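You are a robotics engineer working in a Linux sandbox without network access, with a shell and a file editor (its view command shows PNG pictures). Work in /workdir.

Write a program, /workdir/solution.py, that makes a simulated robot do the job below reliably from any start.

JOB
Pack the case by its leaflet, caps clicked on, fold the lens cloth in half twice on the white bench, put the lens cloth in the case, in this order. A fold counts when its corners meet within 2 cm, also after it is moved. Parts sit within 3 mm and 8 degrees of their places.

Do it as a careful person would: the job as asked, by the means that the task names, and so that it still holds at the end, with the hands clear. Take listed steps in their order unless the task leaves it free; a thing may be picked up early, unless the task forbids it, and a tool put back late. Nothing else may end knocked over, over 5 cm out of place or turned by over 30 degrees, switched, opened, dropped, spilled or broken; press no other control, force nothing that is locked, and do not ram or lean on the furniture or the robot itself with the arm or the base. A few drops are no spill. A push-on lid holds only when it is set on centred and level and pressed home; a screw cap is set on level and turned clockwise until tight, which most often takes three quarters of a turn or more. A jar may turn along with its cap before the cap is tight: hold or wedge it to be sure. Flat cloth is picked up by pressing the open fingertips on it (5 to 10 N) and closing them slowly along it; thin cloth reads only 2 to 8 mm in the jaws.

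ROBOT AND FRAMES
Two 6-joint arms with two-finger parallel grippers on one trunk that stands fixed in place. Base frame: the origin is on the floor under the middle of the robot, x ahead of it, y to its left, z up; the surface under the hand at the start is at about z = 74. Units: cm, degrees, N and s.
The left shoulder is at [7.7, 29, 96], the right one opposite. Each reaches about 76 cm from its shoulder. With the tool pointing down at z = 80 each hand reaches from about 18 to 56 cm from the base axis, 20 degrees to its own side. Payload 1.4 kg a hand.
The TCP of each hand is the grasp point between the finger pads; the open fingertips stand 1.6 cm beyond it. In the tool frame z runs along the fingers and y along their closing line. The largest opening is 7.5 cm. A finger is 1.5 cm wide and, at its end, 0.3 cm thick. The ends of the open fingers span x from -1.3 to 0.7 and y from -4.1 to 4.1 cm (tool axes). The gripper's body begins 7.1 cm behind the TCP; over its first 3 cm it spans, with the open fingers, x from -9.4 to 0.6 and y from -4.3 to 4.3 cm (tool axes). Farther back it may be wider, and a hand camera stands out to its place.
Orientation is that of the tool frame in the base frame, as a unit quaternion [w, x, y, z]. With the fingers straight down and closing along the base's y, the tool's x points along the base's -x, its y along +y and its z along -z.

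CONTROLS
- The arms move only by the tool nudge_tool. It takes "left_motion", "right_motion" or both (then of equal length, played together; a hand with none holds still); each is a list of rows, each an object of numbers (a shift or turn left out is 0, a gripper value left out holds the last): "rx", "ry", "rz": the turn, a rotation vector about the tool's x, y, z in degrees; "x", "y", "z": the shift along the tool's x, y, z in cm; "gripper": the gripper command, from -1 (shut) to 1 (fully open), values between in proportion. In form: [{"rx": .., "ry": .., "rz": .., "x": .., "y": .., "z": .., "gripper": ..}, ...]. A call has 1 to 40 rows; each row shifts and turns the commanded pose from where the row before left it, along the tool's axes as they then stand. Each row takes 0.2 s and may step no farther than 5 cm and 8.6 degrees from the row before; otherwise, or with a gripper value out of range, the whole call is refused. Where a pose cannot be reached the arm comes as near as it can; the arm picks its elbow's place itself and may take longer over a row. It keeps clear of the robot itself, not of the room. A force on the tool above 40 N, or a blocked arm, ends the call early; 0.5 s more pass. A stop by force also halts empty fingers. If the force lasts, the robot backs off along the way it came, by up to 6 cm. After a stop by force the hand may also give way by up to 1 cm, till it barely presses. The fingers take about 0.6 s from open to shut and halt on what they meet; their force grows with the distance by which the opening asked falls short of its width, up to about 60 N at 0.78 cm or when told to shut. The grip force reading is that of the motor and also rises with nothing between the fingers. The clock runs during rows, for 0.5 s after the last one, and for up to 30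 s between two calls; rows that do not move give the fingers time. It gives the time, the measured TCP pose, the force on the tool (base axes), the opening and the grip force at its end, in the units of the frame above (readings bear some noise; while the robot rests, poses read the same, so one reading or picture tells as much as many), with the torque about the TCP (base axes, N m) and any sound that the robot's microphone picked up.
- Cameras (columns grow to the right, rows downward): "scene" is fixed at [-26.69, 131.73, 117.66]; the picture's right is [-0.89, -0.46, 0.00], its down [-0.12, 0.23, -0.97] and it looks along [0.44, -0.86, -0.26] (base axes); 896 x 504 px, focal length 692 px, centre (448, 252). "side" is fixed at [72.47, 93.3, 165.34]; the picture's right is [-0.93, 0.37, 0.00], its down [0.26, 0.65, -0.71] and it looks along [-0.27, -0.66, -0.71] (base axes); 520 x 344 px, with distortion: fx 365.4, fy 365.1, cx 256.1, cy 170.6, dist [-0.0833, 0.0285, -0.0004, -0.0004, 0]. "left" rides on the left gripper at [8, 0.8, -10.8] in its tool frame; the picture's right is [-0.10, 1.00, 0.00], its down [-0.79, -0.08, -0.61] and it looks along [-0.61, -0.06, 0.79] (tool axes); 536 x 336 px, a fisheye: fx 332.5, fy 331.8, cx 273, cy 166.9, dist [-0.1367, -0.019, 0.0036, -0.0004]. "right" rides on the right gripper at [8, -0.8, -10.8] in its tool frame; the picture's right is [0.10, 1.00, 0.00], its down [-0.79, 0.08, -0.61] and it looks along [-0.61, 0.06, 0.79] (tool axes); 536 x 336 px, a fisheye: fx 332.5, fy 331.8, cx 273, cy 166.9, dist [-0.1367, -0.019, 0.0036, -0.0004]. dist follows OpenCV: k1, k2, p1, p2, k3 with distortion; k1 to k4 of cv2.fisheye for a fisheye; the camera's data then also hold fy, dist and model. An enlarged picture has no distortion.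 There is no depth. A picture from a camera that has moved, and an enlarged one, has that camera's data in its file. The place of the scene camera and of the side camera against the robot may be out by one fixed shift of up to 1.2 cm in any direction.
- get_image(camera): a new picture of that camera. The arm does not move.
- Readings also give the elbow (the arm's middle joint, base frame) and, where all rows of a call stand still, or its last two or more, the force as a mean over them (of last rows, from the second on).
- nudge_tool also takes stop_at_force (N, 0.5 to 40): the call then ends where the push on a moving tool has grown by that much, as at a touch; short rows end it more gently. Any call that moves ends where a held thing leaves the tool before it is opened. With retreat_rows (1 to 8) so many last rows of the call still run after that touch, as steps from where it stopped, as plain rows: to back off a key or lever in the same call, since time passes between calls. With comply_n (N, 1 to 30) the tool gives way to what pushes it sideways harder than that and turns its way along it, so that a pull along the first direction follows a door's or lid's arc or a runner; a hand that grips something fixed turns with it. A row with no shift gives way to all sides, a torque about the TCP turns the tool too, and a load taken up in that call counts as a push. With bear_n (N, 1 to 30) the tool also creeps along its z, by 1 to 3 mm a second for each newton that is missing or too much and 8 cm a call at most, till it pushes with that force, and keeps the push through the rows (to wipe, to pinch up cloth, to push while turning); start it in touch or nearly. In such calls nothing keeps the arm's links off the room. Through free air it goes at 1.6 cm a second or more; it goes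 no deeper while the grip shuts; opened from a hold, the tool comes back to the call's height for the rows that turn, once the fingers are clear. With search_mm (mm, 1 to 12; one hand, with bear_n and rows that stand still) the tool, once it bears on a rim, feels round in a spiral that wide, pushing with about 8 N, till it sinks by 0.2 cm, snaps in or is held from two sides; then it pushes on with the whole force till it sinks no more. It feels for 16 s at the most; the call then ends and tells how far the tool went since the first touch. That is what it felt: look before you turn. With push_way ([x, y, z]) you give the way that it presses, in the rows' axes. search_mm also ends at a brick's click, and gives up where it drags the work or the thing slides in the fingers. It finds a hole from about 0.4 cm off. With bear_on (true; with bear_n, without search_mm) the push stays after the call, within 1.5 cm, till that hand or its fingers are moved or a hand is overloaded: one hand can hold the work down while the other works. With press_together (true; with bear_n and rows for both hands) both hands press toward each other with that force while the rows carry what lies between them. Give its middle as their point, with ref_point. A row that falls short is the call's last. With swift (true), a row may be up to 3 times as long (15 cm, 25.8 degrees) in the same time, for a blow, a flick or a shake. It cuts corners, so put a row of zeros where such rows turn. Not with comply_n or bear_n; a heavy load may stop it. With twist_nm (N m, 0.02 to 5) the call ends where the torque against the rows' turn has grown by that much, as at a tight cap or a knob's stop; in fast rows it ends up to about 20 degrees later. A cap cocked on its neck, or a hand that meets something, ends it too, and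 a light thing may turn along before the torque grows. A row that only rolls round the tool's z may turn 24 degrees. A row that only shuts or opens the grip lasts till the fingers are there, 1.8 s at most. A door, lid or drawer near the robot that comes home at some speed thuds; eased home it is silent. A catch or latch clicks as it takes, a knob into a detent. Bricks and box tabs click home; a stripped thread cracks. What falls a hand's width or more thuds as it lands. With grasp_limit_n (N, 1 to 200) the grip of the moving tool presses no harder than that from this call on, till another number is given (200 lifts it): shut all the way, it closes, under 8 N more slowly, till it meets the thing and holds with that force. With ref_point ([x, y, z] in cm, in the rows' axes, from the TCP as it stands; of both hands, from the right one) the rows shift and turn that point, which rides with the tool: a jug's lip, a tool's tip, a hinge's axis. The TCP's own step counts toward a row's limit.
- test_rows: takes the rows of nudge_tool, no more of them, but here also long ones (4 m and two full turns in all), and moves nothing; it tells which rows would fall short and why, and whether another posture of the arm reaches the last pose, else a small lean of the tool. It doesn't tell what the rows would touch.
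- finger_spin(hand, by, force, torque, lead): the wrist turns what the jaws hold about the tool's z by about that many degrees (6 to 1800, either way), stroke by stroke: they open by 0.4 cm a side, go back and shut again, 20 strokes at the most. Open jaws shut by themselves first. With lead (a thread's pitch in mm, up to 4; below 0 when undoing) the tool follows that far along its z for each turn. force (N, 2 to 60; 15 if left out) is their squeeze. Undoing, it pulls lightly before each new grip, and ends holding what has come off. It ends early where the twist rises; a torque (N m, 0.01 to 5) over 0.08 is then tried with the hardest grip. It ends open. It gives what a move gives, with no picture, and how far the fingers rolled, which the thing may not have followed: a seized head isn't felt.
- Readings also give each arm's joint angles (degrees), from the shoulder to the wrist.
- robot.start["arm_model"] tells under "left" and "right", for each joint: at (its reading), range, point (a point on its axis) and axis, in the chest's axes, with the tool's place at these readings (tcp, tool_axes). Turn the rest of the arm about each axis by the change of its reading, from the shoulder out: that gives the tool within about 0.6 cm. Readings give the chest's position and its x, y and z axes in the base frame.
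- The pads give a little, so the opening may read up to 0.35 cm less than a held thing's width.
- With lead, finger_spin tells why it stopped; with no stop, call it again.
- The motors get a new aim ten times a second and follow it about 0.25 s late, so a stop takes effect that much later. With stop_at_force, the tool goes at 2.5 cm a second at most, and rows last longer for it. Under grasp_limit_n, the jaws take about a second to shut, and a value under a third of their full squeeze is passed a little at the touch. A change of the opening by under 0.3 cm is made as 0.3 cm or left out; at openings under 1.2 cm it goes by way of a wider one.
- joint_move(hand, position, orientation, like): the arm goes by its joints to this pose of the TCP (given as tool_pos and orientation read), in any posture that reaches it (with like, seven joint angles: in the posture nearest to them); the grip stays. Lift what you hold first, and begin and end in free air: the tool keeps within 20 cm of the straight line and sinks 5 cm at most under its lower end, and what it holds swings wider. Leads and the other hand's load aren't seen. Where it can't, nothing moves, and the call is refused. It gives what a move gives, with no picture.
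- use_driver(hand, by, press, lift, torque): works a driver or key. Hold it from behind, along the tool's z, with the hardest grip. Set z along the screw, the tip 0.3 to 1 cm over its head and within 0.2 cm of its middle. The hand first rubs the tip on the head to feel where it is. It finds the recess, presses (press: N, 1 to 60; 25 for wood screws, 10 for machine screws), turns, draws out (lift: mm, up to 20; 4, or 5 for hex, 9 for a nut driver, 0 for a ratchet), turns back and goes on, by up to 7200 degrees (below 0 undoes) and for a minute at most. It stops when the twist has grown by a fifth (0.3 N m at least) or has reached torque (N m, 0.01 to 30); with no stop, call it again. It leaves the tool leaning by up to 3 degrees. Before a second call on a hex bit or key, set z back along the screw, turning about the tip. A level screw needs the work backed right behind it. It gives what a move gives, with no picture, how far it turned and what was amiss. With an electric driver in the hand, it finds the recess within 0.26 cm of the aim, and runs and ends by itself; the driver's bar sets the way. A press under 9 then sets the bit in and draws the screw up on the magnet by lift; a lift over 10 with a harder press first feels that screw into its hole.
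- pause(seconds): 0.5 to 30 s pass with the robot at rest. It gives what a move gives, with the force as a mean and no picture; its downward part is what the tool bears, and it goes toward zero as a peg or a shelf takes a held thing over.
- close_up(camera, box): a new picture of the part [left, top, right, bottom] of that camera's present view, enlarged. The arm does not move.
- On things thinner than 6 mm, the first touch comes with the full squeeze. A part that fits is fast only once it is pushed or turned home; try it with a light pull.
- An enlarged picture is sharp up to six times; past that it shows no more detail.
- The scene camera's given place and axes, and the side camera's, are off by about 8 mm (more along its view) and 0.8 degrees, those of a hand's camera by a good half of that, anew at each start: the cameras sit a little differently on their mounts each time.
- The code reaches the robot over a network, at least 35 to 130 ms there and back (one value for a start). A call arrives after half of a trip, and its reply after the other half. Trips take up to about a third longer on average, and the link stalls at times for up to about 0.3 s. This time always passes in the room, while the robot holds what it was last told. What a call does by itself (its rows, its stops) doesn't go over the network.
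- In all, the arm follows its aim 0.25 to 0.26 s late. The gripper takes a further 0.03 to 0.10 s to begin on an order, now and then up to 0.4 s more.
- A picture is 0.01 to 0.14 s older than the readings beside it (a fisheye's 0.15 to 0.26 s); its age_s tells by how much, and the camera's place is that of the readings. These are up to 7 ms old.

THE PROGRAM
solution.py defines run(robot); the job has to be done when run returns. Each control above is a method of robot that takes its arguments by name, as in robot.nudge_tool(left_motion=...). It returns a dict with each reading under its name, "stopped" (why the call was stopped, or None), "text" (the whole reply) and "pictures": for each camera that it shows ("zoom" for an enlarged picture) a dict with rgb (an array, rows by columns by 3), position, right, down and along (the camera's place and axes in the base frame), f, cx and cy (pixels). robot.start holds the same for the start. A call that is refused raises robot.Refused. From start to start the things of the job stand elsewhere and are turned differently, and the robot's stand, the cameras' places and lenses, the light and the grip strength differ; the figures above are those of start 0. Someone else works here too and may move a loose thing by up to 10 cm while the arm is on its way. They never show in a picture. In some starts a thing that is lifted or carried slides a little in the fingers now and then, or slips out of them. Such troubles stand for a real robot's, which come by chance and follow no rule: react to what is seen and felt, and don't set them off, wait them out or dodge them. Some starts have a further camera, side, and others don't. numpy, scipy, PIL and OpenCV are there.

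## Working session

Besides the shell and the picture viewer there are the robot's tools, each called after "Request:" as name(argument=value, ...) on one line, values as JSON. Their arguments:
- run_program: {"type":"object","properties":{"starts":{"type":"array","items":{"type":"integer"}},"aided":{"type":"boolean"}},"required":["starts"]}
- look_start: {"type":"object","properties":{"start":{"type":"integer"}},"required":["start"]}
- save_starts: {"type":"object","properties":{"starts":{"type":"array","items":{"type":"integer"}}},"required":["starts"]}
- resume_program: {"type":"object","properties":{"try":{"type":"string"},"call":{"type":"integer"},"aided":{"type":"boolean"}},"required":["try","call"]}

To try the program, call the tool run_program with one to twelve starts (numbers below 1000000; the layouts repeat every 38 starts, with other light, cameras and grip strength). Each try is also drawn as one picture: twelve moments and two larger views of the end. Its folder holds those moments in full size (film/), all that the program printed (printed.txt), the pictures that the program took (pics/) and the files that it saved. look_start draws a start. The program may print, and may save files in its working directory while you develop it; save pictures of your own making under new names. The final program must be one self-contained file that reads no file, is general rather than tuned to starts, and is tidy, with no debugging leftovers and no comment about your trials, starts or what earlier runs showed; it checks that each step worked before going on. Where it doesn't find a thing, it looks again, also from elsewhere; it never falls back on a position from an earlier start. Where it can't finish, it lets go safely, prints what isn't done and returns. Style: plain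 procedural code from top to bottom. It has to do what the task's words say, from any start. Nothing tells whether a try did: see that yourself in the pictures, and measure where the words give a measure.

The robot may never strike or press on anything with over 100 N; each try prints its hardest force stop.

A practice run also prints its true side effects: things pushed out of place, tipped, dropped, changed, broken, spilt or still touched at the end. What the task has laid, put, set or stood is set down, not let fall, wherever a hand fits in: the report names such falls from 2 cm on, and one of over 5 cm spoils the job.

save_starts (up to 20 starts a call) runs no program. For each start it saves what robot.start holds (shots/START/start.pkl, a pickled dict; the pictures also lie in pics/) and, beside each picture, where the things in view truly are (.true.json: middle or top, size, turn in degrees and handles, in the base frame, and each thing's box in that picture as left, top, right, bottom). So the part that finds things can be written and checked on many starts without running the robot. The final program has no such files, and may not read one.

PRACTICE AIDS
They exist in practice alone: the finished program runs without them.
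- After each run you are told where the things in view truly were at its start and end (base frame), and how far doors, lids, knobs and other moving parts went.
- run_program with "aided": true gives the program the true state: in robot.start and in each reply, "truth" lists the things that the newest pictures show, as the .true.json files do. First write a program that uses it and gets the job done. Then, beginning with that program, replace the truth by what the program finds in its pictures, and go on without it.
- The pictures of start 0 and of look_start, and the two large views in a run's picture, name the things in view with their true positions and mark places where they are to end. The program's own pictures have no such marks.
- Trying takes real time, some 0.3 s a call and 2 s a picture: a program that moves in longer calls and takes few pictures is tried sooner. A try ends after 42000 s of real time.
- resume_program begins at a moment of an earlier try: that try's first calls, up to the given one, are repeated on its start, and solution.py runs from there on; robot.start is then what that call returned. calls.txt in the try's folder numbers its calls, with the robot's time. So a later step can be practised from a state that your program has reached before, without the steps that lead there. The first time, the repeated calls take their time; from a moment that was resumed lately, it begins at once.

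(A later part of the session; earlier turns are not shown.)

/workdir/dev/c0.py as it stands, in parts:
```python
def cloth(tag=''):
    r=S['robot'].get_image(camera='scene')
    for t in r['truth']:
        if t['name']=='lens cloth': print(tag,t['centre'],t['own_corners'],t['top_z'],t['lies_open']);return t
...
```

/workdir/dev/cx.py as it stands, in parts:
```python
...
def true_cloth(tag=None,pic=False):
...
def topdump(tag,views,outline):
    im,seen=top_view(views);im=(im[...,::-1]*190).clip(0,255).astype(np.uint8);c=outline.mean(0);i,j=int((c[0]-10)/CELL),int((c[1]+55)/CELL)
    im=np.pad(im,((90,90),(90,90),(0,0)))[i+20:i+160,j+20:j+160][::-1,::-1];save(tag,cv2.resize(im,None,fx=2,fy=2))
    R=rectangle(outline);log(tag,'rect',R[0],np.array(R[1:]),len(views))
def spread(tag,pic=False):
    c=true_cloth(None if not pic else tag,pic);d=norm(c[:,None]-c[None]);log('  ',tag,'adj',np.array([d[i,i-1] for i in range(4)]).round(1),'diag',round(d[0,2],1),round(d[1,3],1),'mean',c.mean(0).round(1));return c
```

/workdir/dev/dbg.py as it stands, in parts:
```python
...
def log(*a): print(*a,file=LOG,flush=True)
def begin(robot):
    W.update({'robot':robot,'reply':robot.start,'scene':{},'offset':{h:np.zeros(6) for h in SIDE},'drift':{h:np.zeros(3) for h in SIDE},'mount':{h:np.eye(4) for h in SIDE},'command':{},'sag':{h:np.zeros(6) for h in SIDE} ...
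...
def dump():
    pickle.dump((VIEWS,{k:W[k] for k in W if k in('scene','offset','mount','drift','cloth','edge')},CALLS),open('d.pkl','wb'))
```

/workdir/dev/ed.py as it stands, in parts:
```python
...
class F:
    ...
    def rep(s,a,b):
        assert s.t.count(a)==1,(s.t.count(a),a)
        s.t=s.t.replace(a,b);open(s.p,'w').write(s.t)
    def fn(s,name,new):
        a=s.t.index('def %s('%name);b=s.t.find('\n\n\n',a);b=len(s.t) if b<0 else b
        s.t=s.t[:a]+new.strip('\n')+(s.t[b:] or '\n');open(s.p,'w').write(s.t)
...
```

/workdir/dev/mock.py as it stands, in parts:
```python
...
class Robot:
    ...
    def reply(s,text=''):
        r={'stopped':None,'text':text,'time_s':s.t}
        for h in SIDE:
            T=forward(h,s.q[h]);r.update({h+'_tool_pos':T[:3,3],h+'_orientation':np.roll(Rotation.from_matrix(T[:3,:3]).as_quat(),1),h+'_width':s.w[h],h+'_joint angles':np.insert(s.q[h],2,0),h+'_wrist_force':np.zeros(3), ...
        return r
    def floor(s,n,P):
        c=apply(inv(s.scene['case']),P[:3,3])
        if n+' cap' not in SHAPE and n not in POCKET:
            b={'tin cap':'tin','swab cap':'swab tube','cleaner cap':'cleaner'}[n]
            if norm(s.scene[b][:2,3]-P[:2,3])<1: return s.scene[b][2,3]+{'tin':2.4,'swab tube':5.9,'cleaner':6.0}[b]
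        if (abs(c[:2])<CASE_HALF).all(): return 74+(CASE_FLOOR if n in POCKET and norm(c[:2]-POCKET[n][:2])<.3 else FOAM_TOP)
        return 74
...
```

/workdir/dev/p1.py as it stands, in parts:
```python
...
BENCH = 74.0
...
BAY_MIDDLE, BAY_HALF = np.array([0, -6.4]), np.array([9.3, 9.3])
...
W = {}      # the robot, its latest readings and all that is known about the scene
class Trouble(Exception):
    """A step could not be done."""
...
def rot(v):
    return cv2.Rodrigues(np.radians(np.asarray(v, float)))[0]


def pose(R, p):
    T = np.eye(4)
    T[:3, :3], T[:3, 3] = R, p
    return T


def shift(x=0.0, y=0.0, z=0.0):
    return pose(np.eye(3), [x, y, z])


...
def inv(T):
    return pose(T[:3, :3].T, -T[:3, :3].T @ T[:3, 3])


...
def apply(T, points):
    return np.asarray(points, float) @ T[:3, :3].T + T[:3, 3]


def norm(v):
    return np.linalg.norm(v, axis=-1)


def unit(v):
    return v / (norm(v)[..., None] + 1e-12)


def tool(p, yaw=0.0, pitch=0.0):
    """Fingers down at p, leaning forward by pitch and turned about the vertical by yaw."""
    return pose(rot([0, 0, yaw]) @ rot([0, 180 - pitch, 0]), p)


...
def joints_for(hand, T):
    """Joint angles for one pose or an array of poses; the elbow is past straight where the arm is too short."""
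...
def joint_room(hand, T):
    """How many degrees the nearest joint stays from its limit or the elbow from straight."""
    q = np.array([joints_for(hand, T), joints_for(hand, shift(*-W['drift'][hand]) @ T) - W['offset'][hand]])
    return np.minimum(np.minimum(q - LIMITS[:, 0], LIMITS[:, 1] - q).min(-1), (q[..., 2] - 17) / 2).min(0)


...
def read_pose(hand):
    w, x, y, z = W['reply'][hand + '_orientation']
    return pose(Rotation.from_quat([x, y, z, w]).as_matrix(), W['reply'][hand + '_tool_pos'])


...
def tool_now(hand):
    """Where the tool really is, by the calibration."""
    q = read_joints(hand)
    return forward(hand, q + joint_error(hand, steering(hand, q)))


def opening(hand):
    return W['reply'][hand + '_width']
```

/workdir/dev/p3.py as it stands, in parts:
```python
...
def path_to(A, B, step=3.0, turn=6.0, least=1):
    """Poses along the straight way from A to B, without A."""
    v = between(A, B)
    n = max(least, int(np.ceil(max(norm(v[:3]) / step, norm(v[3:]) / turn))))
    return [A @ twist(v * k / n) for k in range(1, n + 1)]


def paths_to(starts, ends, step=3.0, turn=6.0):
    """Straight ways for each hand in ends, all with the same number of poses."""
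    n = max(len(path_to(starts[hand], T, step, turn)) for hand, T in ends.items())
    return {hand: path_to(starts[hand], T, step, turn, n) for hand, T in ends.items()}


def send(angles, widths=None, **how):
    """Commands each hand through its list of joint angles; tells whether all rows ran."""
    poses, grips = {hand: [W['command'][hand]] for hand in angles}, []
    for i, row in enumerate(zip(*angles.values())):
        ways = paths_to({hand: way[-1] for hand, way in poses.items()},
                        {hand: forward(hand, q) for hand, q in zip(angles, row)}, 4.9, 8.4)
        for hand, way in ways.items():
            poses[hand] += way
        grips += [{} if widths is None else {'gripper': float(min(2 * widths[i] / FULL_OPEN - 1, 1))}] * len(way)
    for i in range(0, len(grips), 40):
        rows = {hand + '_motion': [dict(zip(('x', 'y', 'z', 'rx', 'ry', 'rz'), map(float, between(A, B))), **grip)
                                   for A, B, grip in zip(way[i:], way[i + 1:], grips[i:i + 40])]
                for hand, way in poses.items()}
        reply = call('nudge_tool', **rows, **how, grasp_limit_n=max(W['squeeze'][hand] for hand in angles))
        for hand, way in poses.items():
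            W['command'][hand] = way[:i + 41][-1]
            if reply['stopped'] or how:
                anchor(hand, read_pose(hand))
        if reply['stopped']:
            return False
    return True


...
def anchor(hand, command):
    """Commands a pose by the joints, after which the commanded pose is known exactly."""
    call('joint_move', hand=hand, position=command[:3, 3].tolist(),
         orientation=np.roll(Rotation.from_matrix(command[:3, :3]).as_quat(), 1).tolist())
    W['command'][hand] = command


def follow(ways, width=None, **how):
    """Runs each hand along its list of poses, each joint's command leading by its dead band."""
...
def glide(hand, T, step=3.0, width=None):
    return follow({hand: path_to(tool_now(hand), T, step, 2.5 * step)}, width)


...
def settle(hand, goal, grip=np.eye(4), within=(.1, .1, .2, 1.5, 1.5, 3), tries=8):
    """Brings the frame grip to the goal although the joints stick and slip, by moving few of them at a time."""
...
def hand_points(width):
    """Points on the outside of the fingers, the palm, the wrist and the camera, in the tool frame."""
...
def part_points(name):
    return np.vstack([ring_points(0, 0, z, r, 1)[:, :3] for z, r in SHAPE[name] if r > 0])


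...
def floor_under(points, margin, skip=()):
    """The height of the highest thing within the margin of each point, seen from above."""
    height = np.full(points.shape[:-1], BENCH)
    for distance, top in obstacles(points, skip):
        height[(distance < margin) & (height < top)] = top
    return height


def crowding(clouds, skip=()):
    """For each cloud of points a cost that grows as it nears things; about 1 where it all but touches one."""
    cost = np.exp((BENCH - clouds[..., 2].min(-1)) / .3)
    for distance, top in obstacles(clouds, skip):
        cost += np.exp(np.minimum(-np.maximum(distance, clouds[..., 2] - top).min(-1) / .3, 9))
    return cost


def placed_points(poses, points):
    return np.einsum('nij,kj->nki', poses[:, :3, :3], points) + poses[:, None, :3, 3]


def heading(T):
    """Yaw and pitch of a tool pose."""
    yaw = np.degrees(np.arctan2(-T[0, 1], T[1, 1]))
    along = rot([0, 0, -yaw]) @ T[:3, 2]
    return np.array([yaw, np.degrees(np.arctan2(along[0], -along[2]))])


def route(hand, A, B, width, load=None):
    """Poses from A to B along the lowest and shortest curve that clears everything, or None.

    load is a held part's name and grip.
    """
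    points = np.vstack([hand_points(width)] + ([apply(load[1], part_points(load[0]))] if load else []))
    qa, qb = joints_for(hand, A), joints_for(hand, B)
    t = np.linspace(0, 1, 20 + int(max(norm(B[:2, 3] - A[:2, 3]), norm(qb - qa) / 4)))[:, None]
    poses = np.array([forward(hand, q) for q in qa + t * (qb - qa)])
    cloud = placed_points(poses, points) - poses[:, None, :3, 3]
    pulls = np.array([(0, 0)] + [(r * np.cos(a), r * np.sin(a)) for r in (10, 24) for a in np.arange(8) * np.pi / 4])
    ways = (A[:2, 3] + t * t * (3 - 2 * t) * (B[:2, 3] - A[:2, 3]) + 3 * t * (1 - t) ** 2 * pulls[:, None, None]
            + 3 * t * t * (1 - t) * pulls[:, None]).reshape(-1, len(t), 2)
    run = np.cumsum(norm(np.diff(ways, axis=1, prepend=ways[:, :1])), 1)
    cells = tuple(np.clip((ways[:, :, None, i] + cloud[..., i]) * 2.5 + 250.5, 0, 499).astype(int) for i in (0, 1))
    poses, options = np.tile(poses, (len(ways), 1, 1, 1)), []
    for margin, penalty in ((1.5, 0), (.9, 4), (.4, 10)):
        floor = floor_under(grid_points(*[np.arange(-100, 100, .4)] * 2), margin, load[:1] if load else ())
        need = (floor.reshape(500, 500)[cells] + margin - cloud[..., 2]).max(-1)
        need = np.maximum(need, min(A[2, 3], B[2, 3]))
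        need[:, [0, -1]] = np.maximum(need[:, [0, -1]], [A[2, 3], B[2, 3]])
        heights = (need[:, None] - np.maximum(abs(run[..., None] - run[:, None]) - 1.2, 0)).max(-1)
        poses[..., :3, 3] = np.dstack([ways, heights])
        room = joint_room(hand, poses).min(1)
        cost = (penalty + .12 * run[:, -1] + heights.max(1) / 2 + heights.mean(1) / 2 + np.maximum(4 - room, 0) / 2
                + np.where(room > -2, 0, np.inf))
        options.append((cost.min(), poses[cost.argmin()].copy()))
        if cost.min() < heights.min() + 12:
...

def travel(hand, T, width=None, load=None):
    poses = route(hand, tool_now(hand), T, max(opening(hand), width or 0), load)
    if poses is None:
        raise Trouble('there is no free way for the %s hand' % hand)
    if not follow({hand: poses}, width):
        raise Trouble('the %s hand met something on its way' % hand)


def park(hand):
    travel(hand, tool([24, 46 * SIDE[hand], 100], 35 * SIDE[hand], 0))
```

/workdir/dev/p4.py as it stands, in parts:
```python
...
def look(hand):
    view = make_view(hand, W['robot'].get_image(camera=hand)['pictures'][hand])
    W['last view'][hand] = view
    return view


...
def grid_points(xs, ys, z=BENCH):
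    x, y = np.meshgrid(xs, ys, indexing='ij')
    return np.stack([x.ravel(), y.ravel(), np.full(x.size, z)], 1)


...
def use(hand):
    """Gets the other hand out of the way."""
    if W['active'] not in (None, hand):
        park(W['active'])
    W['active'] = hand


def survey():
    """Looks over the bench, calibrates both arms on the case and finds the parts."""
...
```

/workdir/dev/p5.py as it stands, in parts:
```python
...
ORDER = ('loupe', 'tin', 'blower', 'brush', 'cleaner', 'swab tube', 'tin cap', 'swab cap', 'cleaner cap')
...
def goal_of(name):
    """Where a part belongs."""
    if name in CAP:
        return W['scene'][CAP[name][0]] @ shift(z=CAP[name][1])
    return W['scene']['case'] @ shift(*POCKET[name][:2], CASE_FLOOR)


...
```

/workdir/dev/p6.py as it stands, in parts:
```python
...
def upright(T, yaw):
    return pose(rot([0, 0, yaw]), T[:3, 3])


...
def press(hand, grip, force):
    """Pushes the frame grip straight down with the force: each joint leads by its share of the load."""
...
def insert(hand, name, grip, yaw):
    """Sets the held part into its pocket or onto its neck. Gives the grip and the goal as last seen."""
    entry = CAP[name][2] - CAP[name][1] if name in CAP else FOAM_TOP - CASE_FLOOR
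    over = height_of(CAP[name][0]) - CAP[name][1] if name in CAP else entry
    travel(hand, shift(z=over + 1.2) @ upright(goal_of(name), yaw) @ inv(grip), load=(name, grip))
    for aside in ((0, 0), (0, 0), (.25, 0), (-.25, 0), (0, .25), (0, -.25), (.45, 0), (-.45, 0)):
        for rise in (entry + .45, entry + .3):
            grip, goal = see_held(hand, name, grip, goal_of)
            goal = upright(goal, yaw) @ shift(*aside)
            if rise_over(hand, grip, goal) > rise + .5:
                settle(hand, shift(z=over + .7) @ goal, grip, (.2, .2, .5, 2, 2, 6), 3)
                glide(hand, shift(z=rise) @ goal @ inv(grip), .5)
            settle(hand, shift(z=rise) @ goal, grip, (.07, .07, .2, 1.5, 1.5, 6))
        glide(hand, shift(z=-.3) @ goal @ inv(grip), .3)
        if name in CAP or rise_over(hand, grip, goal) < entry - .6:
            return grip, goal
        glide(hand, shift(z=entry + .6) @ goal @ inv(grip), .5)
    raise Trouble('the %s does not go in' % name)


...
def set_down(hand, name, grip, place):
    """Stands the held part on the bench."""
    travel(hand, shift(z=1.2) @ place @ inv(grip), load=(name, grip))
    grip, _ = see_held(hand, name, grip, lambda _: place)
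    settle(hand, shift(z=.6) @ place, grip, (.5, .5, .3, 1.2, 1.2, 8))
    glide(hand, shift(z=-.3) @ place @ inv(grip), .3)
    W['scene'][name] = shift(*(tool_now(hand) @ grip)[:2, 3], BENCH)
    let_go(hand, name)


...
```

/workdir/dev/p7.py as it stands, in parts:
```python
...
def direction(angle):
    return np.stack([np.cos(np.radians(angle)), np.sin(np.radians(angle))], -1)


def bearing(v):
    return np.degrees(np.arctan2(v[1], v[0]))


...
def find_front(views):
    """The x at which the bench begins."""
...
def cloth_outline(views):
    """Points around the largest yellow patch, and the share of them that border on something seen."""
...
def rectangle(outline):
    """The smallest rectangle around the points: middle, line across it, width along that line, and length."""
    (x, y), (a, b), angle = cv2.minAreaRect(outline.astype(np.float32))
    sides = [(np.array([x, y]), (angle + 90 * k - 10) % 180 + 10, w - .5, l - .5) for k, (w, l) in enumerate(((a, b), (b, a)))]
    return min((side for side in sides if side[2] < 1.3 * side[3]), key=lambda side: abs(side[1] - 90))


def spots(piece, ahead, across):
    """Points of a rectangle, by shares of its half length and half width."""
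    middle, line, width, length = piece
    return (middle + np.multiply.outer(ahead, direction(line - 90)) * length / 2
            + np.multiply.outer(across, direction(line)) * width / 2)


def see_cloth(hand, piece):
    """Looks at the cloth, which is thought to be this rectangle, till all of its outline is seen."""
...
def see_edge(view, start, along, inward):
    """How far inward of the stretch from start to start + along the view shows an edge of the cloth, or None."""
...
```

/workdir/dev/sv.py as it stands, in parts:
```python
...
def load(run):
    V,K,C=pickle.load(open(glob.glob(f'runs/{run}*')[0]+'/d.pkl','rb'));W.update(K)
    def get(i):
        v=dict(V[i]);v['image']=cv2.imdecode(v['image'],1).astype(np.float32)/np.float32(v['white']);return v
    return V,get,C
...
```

```bash
cd /workdir/dev; cat ed.py; cat > e1.py <<'EOF'
from ed import F
f=F('p3.py')
f.rep("""            if reply['stopped'] or how:
                anchor(hand, read_pose(hand))
        if reply['stopped']:
            return False""","""            if reply['stopped'] or how or 'out of reach' in reply['text']:
                anchor(hand, read_pose(hand))
        if reply['stopped']:
            return False""")
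f.rep('''def crowding(clouds''','''def floor_map(margin, skip=()):
    return floor_under(grid_points(*[np.arange(-100, 100, .4)] * 2), margin, skip).reshape(500, 500)


def on_map(heights, points):
    return heights[tuple(np.clip(points[..., i] * 2.5 + 250.5, 0, 499).astype(int) for i in (0, 1))]


def crowding(clouds''')
f.rep("""    load is a held part's name and grip.
""","""    load is a held thing's name and points on it, in the tool frame.
""")
f.rep("""    points = np.vstack([hand_points(width)] + ([apply(load[1], part_points(load[0]))] if load else []))
""","""    points = np.vstack([hand_points(width), *load[1:]])
""")
f.rep("""    cells = tuple(np.clip((ways[:, :, None, i] + cloud[..., i]) * 2.5 + 250.5, 0, 499).astype(int) for i in (0, 1))
    poses, options = np.tile(poses, (len(ways), 1, 1, 1)), []
""","""    swept = ways[:, :, None] + cloud[..., :2]
    poses, options = np.tile(poses, (len(ways), 1, 1, 1)), []
""")
f.rep("""        floor = floor_under(grid_points(*[np.arange(-100, 100, .4)] * 2), margin, load[:1] if load else ())
        need = (floor.reshape(500, 500)[cells] + margin - cloud[..., 2]).max(-1)
""","""        need = (on_map(floor_map(margin, load[:1]), swept) + margin - cloud[..., 2]).max(-1)
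""")
f.rep("def route(hand, A, B, width, load=None):","def route(hand, A, B, width, load=()):")
f.rep("def travel(hand, T, width=None, load=None):","def travel(hand, T, width=None, load=()):")
f=F('p6.py')
f.rep("upright(goal_of(name), yaw) @ inv(grip), load=(name, grip))","upright(goal_of(name), yaw) @ inv(grip), load=(name, apply(grip, part_points(name))))")
f.rep("place @ inv(grip), load=(name, grip))","place @ inv(grip), load=(name, apply(grip, part_points(name))))")
f=F('p7.py')
f.fn('rectangle','''def rectangle(outline, line=90):
    """The smallest rectangle around the points: middle, the axis nearest to the line, width along it, and length."""
    (x, y), sizes, angle = cv2.minAreaRect(outline.astype(np.float32))
    k = round((line - angle) / 90)
    return np.array([x, y]), angle + 90 * k, sizes[k % 2] - .5, sizes[1 - k % 2] - .5
''')
EOF
python3 e1.py; cp p8.py p8_old.py; cat > p8.py <<'EOF'
# ---------------------------------------------------------------- handling the cloth

TIP = shift(.7, 0, 1.6)     # the corner of the fingertips that meets the bench
INSET, HEM = 1.2, 2.9       # how far from the cloth's side, and from the last crease, the fingertips pinch
LEANS = np.array([(turn, pitch, roll) for turn in range(-36, 37, 12) for pitch in range(-15, 46, 10)
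                  for roll in range(-45, 46, 15)], float)
UPRIGHT = LEANS[(LEANS[:, 2] == 0) & (LEANS[:, 1] > 0)]
STRAIGHT = UPRIGHT[UPRIGHT[:, 0] == 0]
# Ways of the fingertips: distance to the side on which the cloth comes to lie, and height.
LIFT = np.array([(0, 0), (0, 15.5)])
LAY = np.array([(16.5, 15.5), (9, 10.3), (3.2, 4.5), (0, 1.2)])
STOW = np.array([(12, 12.5), (6.5, 8), (2, 3.5), (0, 1.4)])


def leaning(points, yaw, leans):
    """Tool poses with the fingertips at the points, for each lean (turn, pitch and roll) from the yaw."""
    turn, pitch, roll = np.reshape(leans, (-1, 3)).T
    R = Rotation.from_euler('ZXY', np.c_[yaw + turn, roll, 180 - pitch], degrees=True).as_matrix()
    poses = np.tile(np.eye(4), np.shape(points)[:-1] + (len(R), 1, 1))
    poses[..., :3, :3], poses[..., :3, 3] = R, np.asarray(points)[..., None, :] - R @ TIP[:3, 3]
    return poses


def way_points(places, yaw, side, way):
    """The points of a way that ends at each of the places; side is 1 on the left of the yaw and -1 on its right."""
    xy = np.reshape(places, (-1, 1, 2)) + side * way[:, :1] * direction(yaw + 90)
    return np.dstack([xy, np.broadcast_to(BENCH + way[:, 1], xy.shape[:2])])


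def lean_costs(hand, points, yaw, leans, liked=(0, 15, 0), span=np.inf):
    """What each lean costs at each point; infinite if out of reach, or in the way of things or of a hand at the span."""
    hull = hand_points(5)[::2] - TIP[:3, 3]
    cloud = hull[hull[:, 2] < -3] @ leaning(np.zeros(3), yaw, leans)[:, :3, :3].transpose(0, 2, 1)
    room = joint_room(hand, leaning(points, yaw, leans))
    fine = (room > 0) & ((cloud[..., :2] @ direction(yaw)).max(1) < span / 2 - .6)
    index = np.nonzero(fine)
    cloud = points[index[:-1]][:, None] + cloud[index[-1]]
    fine[index] = (on_map(W['floor'], cloud) < cloud[..., 2] - 1).all(1)
    return np.where(fine, 3 * np.exp(-abs(room) / 3), np.inf) + (((leans - liked) / (25, 50, 45)) ** 2).sum(1)


def line_ends(middles, line, span):
    """Place and yaw of each hand when they face each other over the span."""
    return {hand: (middles + s * span / 2 * direction(line), line + 90 + 90 * s) for hand, s in SIDE.items()}


def both_cost(middles, line, span, side, way, leans):
    return sum(lean_costs(hand, way_points(places, yaw, -SIDE[hand] * side, way), yaw, leans, span=span).min(-1).mean(-1)
               for hand, (places, yaw) in line_ends(middles, line, span).items())


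def one_cost(hand, places, yaw, side, way, leans=STRAIGHT):
    """For each place and lean the cost of taking one hand along the way."""
    return lean_costs(hand, way_points(places, yaw, side, way), yaw, leans).mean(1)


def free_places(line, width, length, step=2.0):
    """Middles at which such a rectangle lies on the bench, clear of all things."""
    middles = grid_points(np.arange(W['front'] + 6, 62, step), np.arange(-40, 40, step))[:, :2]
    ground = spots((middles[:, None], line, width, length), *grid_points(*[np.linspace(-1, 1, 15)] * 2).T[:2])
    return middles[((on_map(W['floor'], ground) == BENCH) & (ground[..., 0] > W['front'])).all(1)]


def cheapest(options, what):
    """The rest of the option whose first entry is the lowest."""
    best = min(options, key=lambda option: option[0], default=[np.inf])
    if np.isinf(best[0]):
        raise Trouble('there is no way to ' + what)
    return best[1:]


def fingertips(hand):
    return (tool_now(hand) @ TIP)[:3, 3]


def set_all_fingers(hands, widths):
    return send({hand: [joints_for(hand, W['command'][hand])] * len(widths) for hand in hands}, widths)


def slide(piece, goal, goal_line):
    """Draws the flat cloth over the bench under both fingertips, till its middle lies at the goal."""
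    middle, line, width, length = piece
    steps = np.linspace(0, 1, 3 + int(max(norm(goal - middle), abs(goal_line - line) / 3) / 1.5))
    frames = np.array([pose(rot([0, 0, line - 90 + k * (goal_line - line)]), [*(middle + k * (goal - middle)), BENCH])
                       for k in steps])
    options = []
    for x, y, _ in grid_points(np.array([-1, 0, 1]) * (length / 2 - 5), np.array([-1, 0, 1]) * (width / 2 - 5.5)):
        way = apply(frames[-1], [x, y, 0]) - apply(frames[0], [x, y, 0])
        lead = unit(way) @ (apply(frames[0], [x, y, 0]) - frames[0][:3, 3])
        for hand in SIDE:
            for yaw in range(-180, 180, 30):
                for pitch in (5, 20, 35):
                    poses = frames @ tool([x, y, 0], yaw, pitch) @ inv(TIP)
                    room, cloud = joint_room(hand, poses).min(), placed_points(poses, hand_points(6)[::2])
                    if room > 2 and (on_map(W['floor'], cloud) < cloud[..., 2] + 1).all():
                        options.append((-norm(way) - lead + pitch / 10 + 20 / room, hand, poses))
    hand, poses = cheapest(options, 'slide the cloth into reach')
    use(hand)
    travel(hand, shift(z=2) @ poses[0], 6)
    settle(hand, shift(z=.6) @ poses[0], within=(.5, .5, .4, .6, .6, 5))
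    follow({hand: [poses[0]] * 8 + list(poses)}, bear_n=3)
    lag = (poses[-1] @ TIP)[:2, 3] - fingertips(hand)[:2]       # the soft wrist stays behind by about as much each time
    follow({hand: path_to(tool_now(hand), shift(*lag) @ poses[-1], least=8)}, bear_n=3)
    glide(hand, shift(z=4) @ tool_now(hand), 1.5)


def aim(hand, place, yaw, lean, width, edges):
    """Looks down on a place on the cloth and gives the pose for a pinch there, set right by the cloth's edges.

    Each edge is given by its bearing from the yaw and its distance from the place.
    """
    down = leaning(np.r_[place, BENCH], yaw, lean)[0]
    travel(hand, shift(z=7) @ down, width)
    view, rows, offsets = look(hand), list(.01 * np.eye(2)), [0, 0]
    for angle, distance in edges:
        out, along = direction(yaw + angle), direction(yaw + angle + 90)
        offset = see_edge(view, place + distance * out - 3 * along, 6 * along, -out)
        note((hand, angle, offset))
        if offset is not None:
            rows.append(-out)
            offsets.append(offset)
    return shift(*np.linalg.lstsq(rows, offsets, rcond=None)[0]) @ down


def bear_down(hand, force):
    for _ in range(3):
        height = fingertips(hand)[2]
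        press(hand, TIP, force)
        if height - fingertips(hand)[2] < .6:
            break


def pinch(downs, width, force):
    """Presses each hand's open fingertips on the cloth at its pose and closes them along it; gives the thinnest hold."""
    for hand, down in downs.items():
        glide(hand, shift(z=.8) @ down, 1.5)
        settle(hand, shift(z=.8) @ down, within=(.2, .2, .4, .7, .7, 3))
        glide(hand, shift(z=-.2) @ down, .4)
        bear_down(hand, force)
        W['squeeze'][hand] = 200
    if not set_all_fingers(downs, np.r_[np.arange(width, 1.2, -.35), 0, 0]):
        for hand in downs:
            press(hand, TIP, force)
        set_all_fingers(downs, [0, 0])
    for hand in downs:
        press(hand, TIP, 0)
    return min(map(opening, downs))


def unpinch(hands, width, force):
    """Opens the fingers, on the cloth with the force so that its ridge is spread flat, and lifts them off."""
    for hand in hands if force else ():
        bear_down(hand, force)
    set_all_fingers(hands, np.r_[np.arange(1.3, width, .4), width, width])
    follow({hand: path_to(tool_now(hand), shift(z=6) @ tool_now(hand), 1.5, least=6)[:6] for hand in hands})


# ---------------------------------------------------------------- folding

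def move_line(middle, line, span, side, step, leans):
    """Brings the fingertips of both hands together to a step of a way; tells whether they still hold the cloth."""
    ends = {hand: way_points(place, yaw, -SIDE[hand] * side, np.array([step]))[0, 0]
            for hand, (place, yaw) in line_ends(middle, line, span).items()}
    starts, ways = {hand: fingertips(hand) for hand in SIDE}, {hand: [tool_now(hand)] for hand in SIDE}
    for k in np.linspace(0, 1, 2 + int(max(norm(ends[hand] - starts[hand]) for hand in SIDE) / 6))[1:]:
        left, right = (starts[hand] + k * (ends[hand] - starts[hand]) for hand in SIDE)
        poses = {}
        for hand, (place, yaw) in line_ends((left + right)[:2] / 2, bearing(left - right), span).items():
            point = np.r_[place, (left + right)[2] / 2]
            lean = LEANS[lean_costs(hand, point[None], yaw, LEANS, leans[hand], span).argmin()]
            poses[hand] = leaning(point, yaw, lean)[0]
        for hand, way in paths_to({hand: way[-1] for hand, way in ways.items()}, poses, 1.5, 4).items():
            ways[hand] += way
    return follow({hand: way[1:] for hand, way in ways.items()}) and min(map(opening, SIDE)) > .06


def reach_cost(middles, line, width):
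    return both_cost(middles, line, width - 2 * INSET, 1, LIFT[:1], UPRIGHT)


def bring_near(piece):
    """Slides the flat cloth to where both hands reach the ends of its midline; tells whether that was needed."""
    middle, line, width, length = piece
    now, options = reach_cost(middle, line, width)[0], []
    for goal_line in range(70, 111, 10):
        middles = free_places(goal_line, width - 1, length - 1, 1.5)
        cost = reach_cost(middles, goal_line, width) + norm(middles - middle) / 40 + abs(goal_line - line) / 100
        options += [(c, c, m, goal_line) for c, m in zip(cost, middles)]
    cost, goal, goal_line = cheapest(options + [(now, now, middle, line)], 'reach the cloth with both hands')
    note(('reach', now, cost, goal, goal_line))
    if now < cost + .6:
        return False
    slide(piece, goal, goal_line)
    return True


def plan_strip(piece):
    """Where to lay the cloth after the first fold: where the fingertips end, their line, and the cloth's side of it."""
    middle, line, width, length = piece
    options = []
    for goal_line in range(60, 121, 15):
        middles = free_places(goal_line, width, length / 2 + 2)
        again = np.min([one_cost(hand, middles, goal_line + turn, 1, LIFT).min(-1, initial=np.inf)
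                        for hand in SIDE for turn in (90, 270)], 0) + norm(middles - middle) / 100
        for side in (-1, 1):
            ends = middles - side * (length / 4 - 2.3) * direction(goal_line + 90)
            near = (again + norm(ends - (36, 0)) / 20).argsort()[:25]
            cost = again[near] + both_cost(ends[near], goal_line, width - 2 * INSET, side, LAY[[0, -1]], LEANS)
            options += [(c + abs(goal_line - line) / 150, end, goal_line, side) for c, end in zip(cost, ends[near])]
    note(('strip', min([o[0] for o in options], default=0)))
    return cheapest(options, 'lay down the folded cloth')


def fold_once(piece):
    """Lifts the cloth by both ends of its midline, so that the halves hang together, and draws it down flat."""
    middle, line, width, length = piece
    goal, goal_line, side = plan_strip(piece)
    leans, downs = {}, {}
    park('left')
    for hand, (place, yaw) in list(line_ends(middle, line, width - 2 * INSET).items())[::-1]:
        leans[hand] = UPRIGHT[lean_costs(hand, np.array([[*place, BENCH]]), yaw, UPRIGHT, span=width - 2 * INSET).argmin()]
        downs[hand] = aim(hand, place, yaw, leans[hand], 4.2, ((180, INSET), (90, length / 2), (-90, length / 2)))
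    note(('fold', goal, goal_line, side, *leans.values()))
    if pinch(downs, 4.2, 8) < .08:
        raise Trouble('the hands did not get the cloth')
    note('pinched')
    left, right = fingertips('left')[:2], fingertips('right')[:2]
    moves = [((left + right) / 2, bearing(left - right), LIFT[1])] + [(goal, goal_line, step) for step in LAY]
    for middle, line, step in moves:
        if not move_line(middle, line, norm(left - right) - .3, side, step, leans):
            raise Trouble('the cloth slipped from the fingers')
    unpinch(SIDE, 3.5, 0)
    park('right')
    W['active'] = 'left'
    return goal + side * (length / 4 - 2.3) * direction(goal_line + 90), goal_line + 90, length / 2, width


def carry(hand, end, yaw, side, lean, way):
    """Lifts the pinched cloth till it hangs, takes it to the way's start and draws it down along the way."""
    up = tool_now(hand)
    up = shift(z=BENCH + way[0, 1] - fingertips(hand)[2]) @ up
    glide(hand, up, 1.5)
    note('up')
    hanging = grid_points(np.linspace(-7.5, 7.5, 9), [-1.5, 1.5], 1.5 - way[0, 1]) @ rot([0, 0, heading(up)[0]]).T
    poses = leaning(way_points(end, yaw, side, way)[0], yaw, lean)[:, 0]
    travel(hand, poses[0], load=('cloth', hanging @ up[:3, :3] + TIP[:3, 3]))
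    note('there')
    if not follow({hand: sum((path_to(A, B, 1.2) for A, B in zip(poses, poses[1:])), [])}) or opening(hand) < .06:
        raise Trouble('the cloth slipped from the fingers')
    settle(hand, poses[-1], within=(.5, .5, .4, 1.5, 1.5, 5), tries=3)


def plan_stow(size):
    """For each straight lean the cost of laying the folded cloth in the bay, and how: place, yaw and side."""
    middle, turn = apply(W['scene']['case'], [*BAY_MIDDLE, 0])[:2], bearing(W['scene']['case'][:, 0])
    plans = [(middle - side * (size / 2 - HEM) * direction(yaw + 90), yaw, side)
             for yaw in turn + np.array([-90, 0, 90]) for side in (-1, 1)]
    cost = np.array([one_cost('right', *plan, STOW)[0] + .5 * (plan[2] * direction(plan[1] + 90)[1] > -.5) for plan in plans])
    return cost.min(0), [plans[i] for i in cost.argmin(0)]


def fold_again(piece):
    """Lifts the strip by its middle, so that its halves hang together, and draws it down flat."""
    middle, line, width, length = piece
    stow_cost, options = plan_stow(width)[0], []
    takes = [(hand, line + turn, one_cost(hand, middle, line + turn, 1, LIFT)[0]) for hand in SIDE for turn in (0, 180)]
    for yaw in range(-180, 180, 15):
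        middles = free_places(yaw, width + 2, length / 2 + 2, 3)
        for side in (-1, 1):
            ends = middles - side * (length / 4 - 2.3) * direction(yaw + 90)
            again = np.min([(one_cost('right', ends, yaw + turn, 1, LIFT * .8) + stow_cost).min(-1, initial=np.inf)
                            for turn in (0, 180)], 0) + norm(middles - middle) / 60
            near = again.argsort()[:10]
            for hand, take_yaw, take in takes:
                cost = again[near, None] + take + one_cost(hand, ends[near], yaw, side, LAY[[0, -1]])
                cost += abs((yaw - take_yaw + 180) % 360 - 180) / 200
                options += [(c.min(), hand, take_yaw, STRAIGHT[c.argmin()], end, yaw, side) for c, end in zip(cost, ends[near])]
    hand, take_yaw, lean, end, yaw, side = cheapest(options, 'fold the cloth again')
    note(('again', min(o[0] for o in options), hand, take_yaw, lean, end, yaw, side))
    use(hand)
    down = aim(hand, middle, take_yaw, lean, 6, ((0, width / 2), (180, width / 2), (90, length / 2), (-90, length / 2)))
    down = vary(down)
    if pinch({hand: down}, 6, 10) < .08:
        raise Trouble('the hand did not get the cloth')
    note('pinched')
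    carry(hand, end, yaw, side, lean, LAY)
    unpinch([hand], 3.5, 0)
    return end + side * (length / 4 - 2.3) * direction(yaw + 90), yaw + 90 - 90 * side, width, length / 2


def stow(piece):
    """Pinches the folded cloth beside its last crease, which is on the right of the line, and lays it in the bay."""
    middle, line, width, length = piece
    place, (stow_cost, plans) = middle + (length / 2 - HEM) * direction(line - 90), plan_stow(length)
    options = []
    for side in (-1, 1):
        take_yaw = line + 90 - 90 * side
        for lean, take in zip(STRAIGHT, one_cost('right', place, take_yaw, 1, LIFT * .8)[0]):
            for yaw in bearing(W['scene']['case'][:, 0]) + np.array([-90, 0, 90]):
                end = apply(W['scene']['case'], [*BAY_MIDDLE, 0])[:2] - side * (length / 2 - HEM) * direction(yaw + 90)
                options.append((take + one_cost('right', end, yaw, side, STOW, lean[None])[0, 0], take_yaw, lean, end, yaw, side))
    take_yaw, lean, end, yaw, side = cheapest(options, 'bring the cloth to the case')
    note(('stow', min(o[0] for o in options), take_yaw, lean, end, yaw, side))
    use('right')
    down = aim('right', place, take_yaw, lean, 5, ((0, width / 2), (180, width / 2), (-90 * side, HEM)))
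    if pinch({'right': down}, 5, 10) < .08:
        raise Trouble('the hand did not get the cloth')
    note('pinched')
    carry('right', end, yaw, side, lean, STOW)
    note('laid')
    unpinch(['right'], 5, 5)


EOF
cat > x11.py <<'EOF'
def fmt(x): return np.round(np.array(x,float),2) if not isinstance(x,str) and x is not None else x
def note(tag):
    if type(tag)==tuple: log('   ',*[fmt(x) for x in tag]);return
    spread(tag,tag in('there','laid'));log('      w',*[opening(h) for h in SIDE])
def vary(down): return down
def local(tag):
    c=true_cloth();log('   corners',tag,c[:,:2].round(1).tolist());spread(tag)
def run(robot):
    begin(robot)
    try:
        views=survey();o,whole=cloth_outline(views);W['front']=find_front(views)
        if os.getcwd().startswith('/tmp/mock'):
            for n in ORDER: W['scene'][n]=goal_of(n)
        W['floor']=floor_map(1.5)
        P=rectangle(o)
        for attempt in range(4):
            o,views=see_cloth('left',P);P=rectangle(o)
            if attempt==3 or not bring_near(P): break
        topdump('look',views,o)
        P=fold_once(P);local('F1');dump()
        o,views=see_cloth('left',P);Q=rectangle(o,P[1]);topdump('strip',views,o);log('   expected',P[0],P[1],'call',len(CALLS))
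        if os.getcwd().startswith('/tmp/mock'): Q=P
        P=fold_again(Q);local('F2')
        o,views=see_cloth(W['active'],P);Q=rectangle(o,P[1]);topdump('packet',views,o);log('   expected',P[0],P[1],'call',len(CALLS))
        if os.getcwd().startswith('/tmp/mock'): Q=P
        stow(Q);local('END');park('right');spread('end',True)
    except Exception: log(traceback.format_exc());print('FAILED',traceback.format_exc()[-100:])
    dump()
EOF
./mk.sh p1.py p2.py p3.py p4.py p5.py p6.py p7.py p8.py dbg.py cx.py x11.py; (time timeout 550 python3 mock.py 23) 2>&1 | tail -5; grep -v -e '  fit' -e settle -e adj -e '\[\[' /tmp/mock/log.txt | tail -50
```

```text
import sys
class F:
    def __init__(s,p): s.p='/workdir/dev/'+p;s.t=open(s.p).read()
    def rep(s,a,b):
        assert s.t.count(a)==1,(s.t.count(a),a)
        s.t=s.t.replace(a,b);open(s.p,'w').write(s.t)
    def fn(s,name,new):
        a=s.t.index('def %s('%name);b=s.t.find('\n\n\n',a);b=len(s.t) if b<0 else b
        s.t=s.t[:a]+new.strip('\n')+(s.t[b:] or '\n');open(s.p,'w').write(s.t)
    def add(s,new): s.t=s.t.rstrip('\n')+'\n\n\n'+new.strip('\n')+'\n\n\n';open(s.p,'w').write(s.t)
MOCK 23 done 75 calls 217 s sim 46 s real

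real	0m47.065s
user	1m2.298s
sys	0m3.754s
    reach 0.5 0.32 [47.5 23. ] 80.0
look rect [50.64 27.92] [74.05 27.59 27.9 ] 4
    strip 0.18
    right 180.0 None
    right 90.0 0.18
    right -90.0 -0.3
    left 180.0 -0.33
    left 90.0 -0.1
    left -90.0 -0.19
    fold [46.52 14.79] 75.0 1.0 [ 0. 35.  0.] [12.  5.  0.]
      w 0.2 0.2
strip rect [50.63 27.88] [74.36 27.88 27.78] 4
   expected [42. 16.] 165 call 72
    again 0.14 left 345.0 [ 0. 15.  0.] [38.81  9.56] -15.0 1.0
    left 0.0 None
    left 180.0 None
    left 90.0 None
    left -90.0 None
      w 0.2 3.5
      w 0.2 3.5
      w 0.2 3.5
packet rect [50.18 26.31] [73.69 24.06 28.11] 4
   expected [40. 14.] -15 call 92
    stow 0.12 -15.0 [ 0. 25.  0.] [ 58.05 -24.89] 0.04 1.0
    right 0.0 None
    right 180.0 None
    right -90.0 None
      w 7.5 0.2
      w 7.5 0.2
      w 7.5 0.2
      w 7.5 0.2
```

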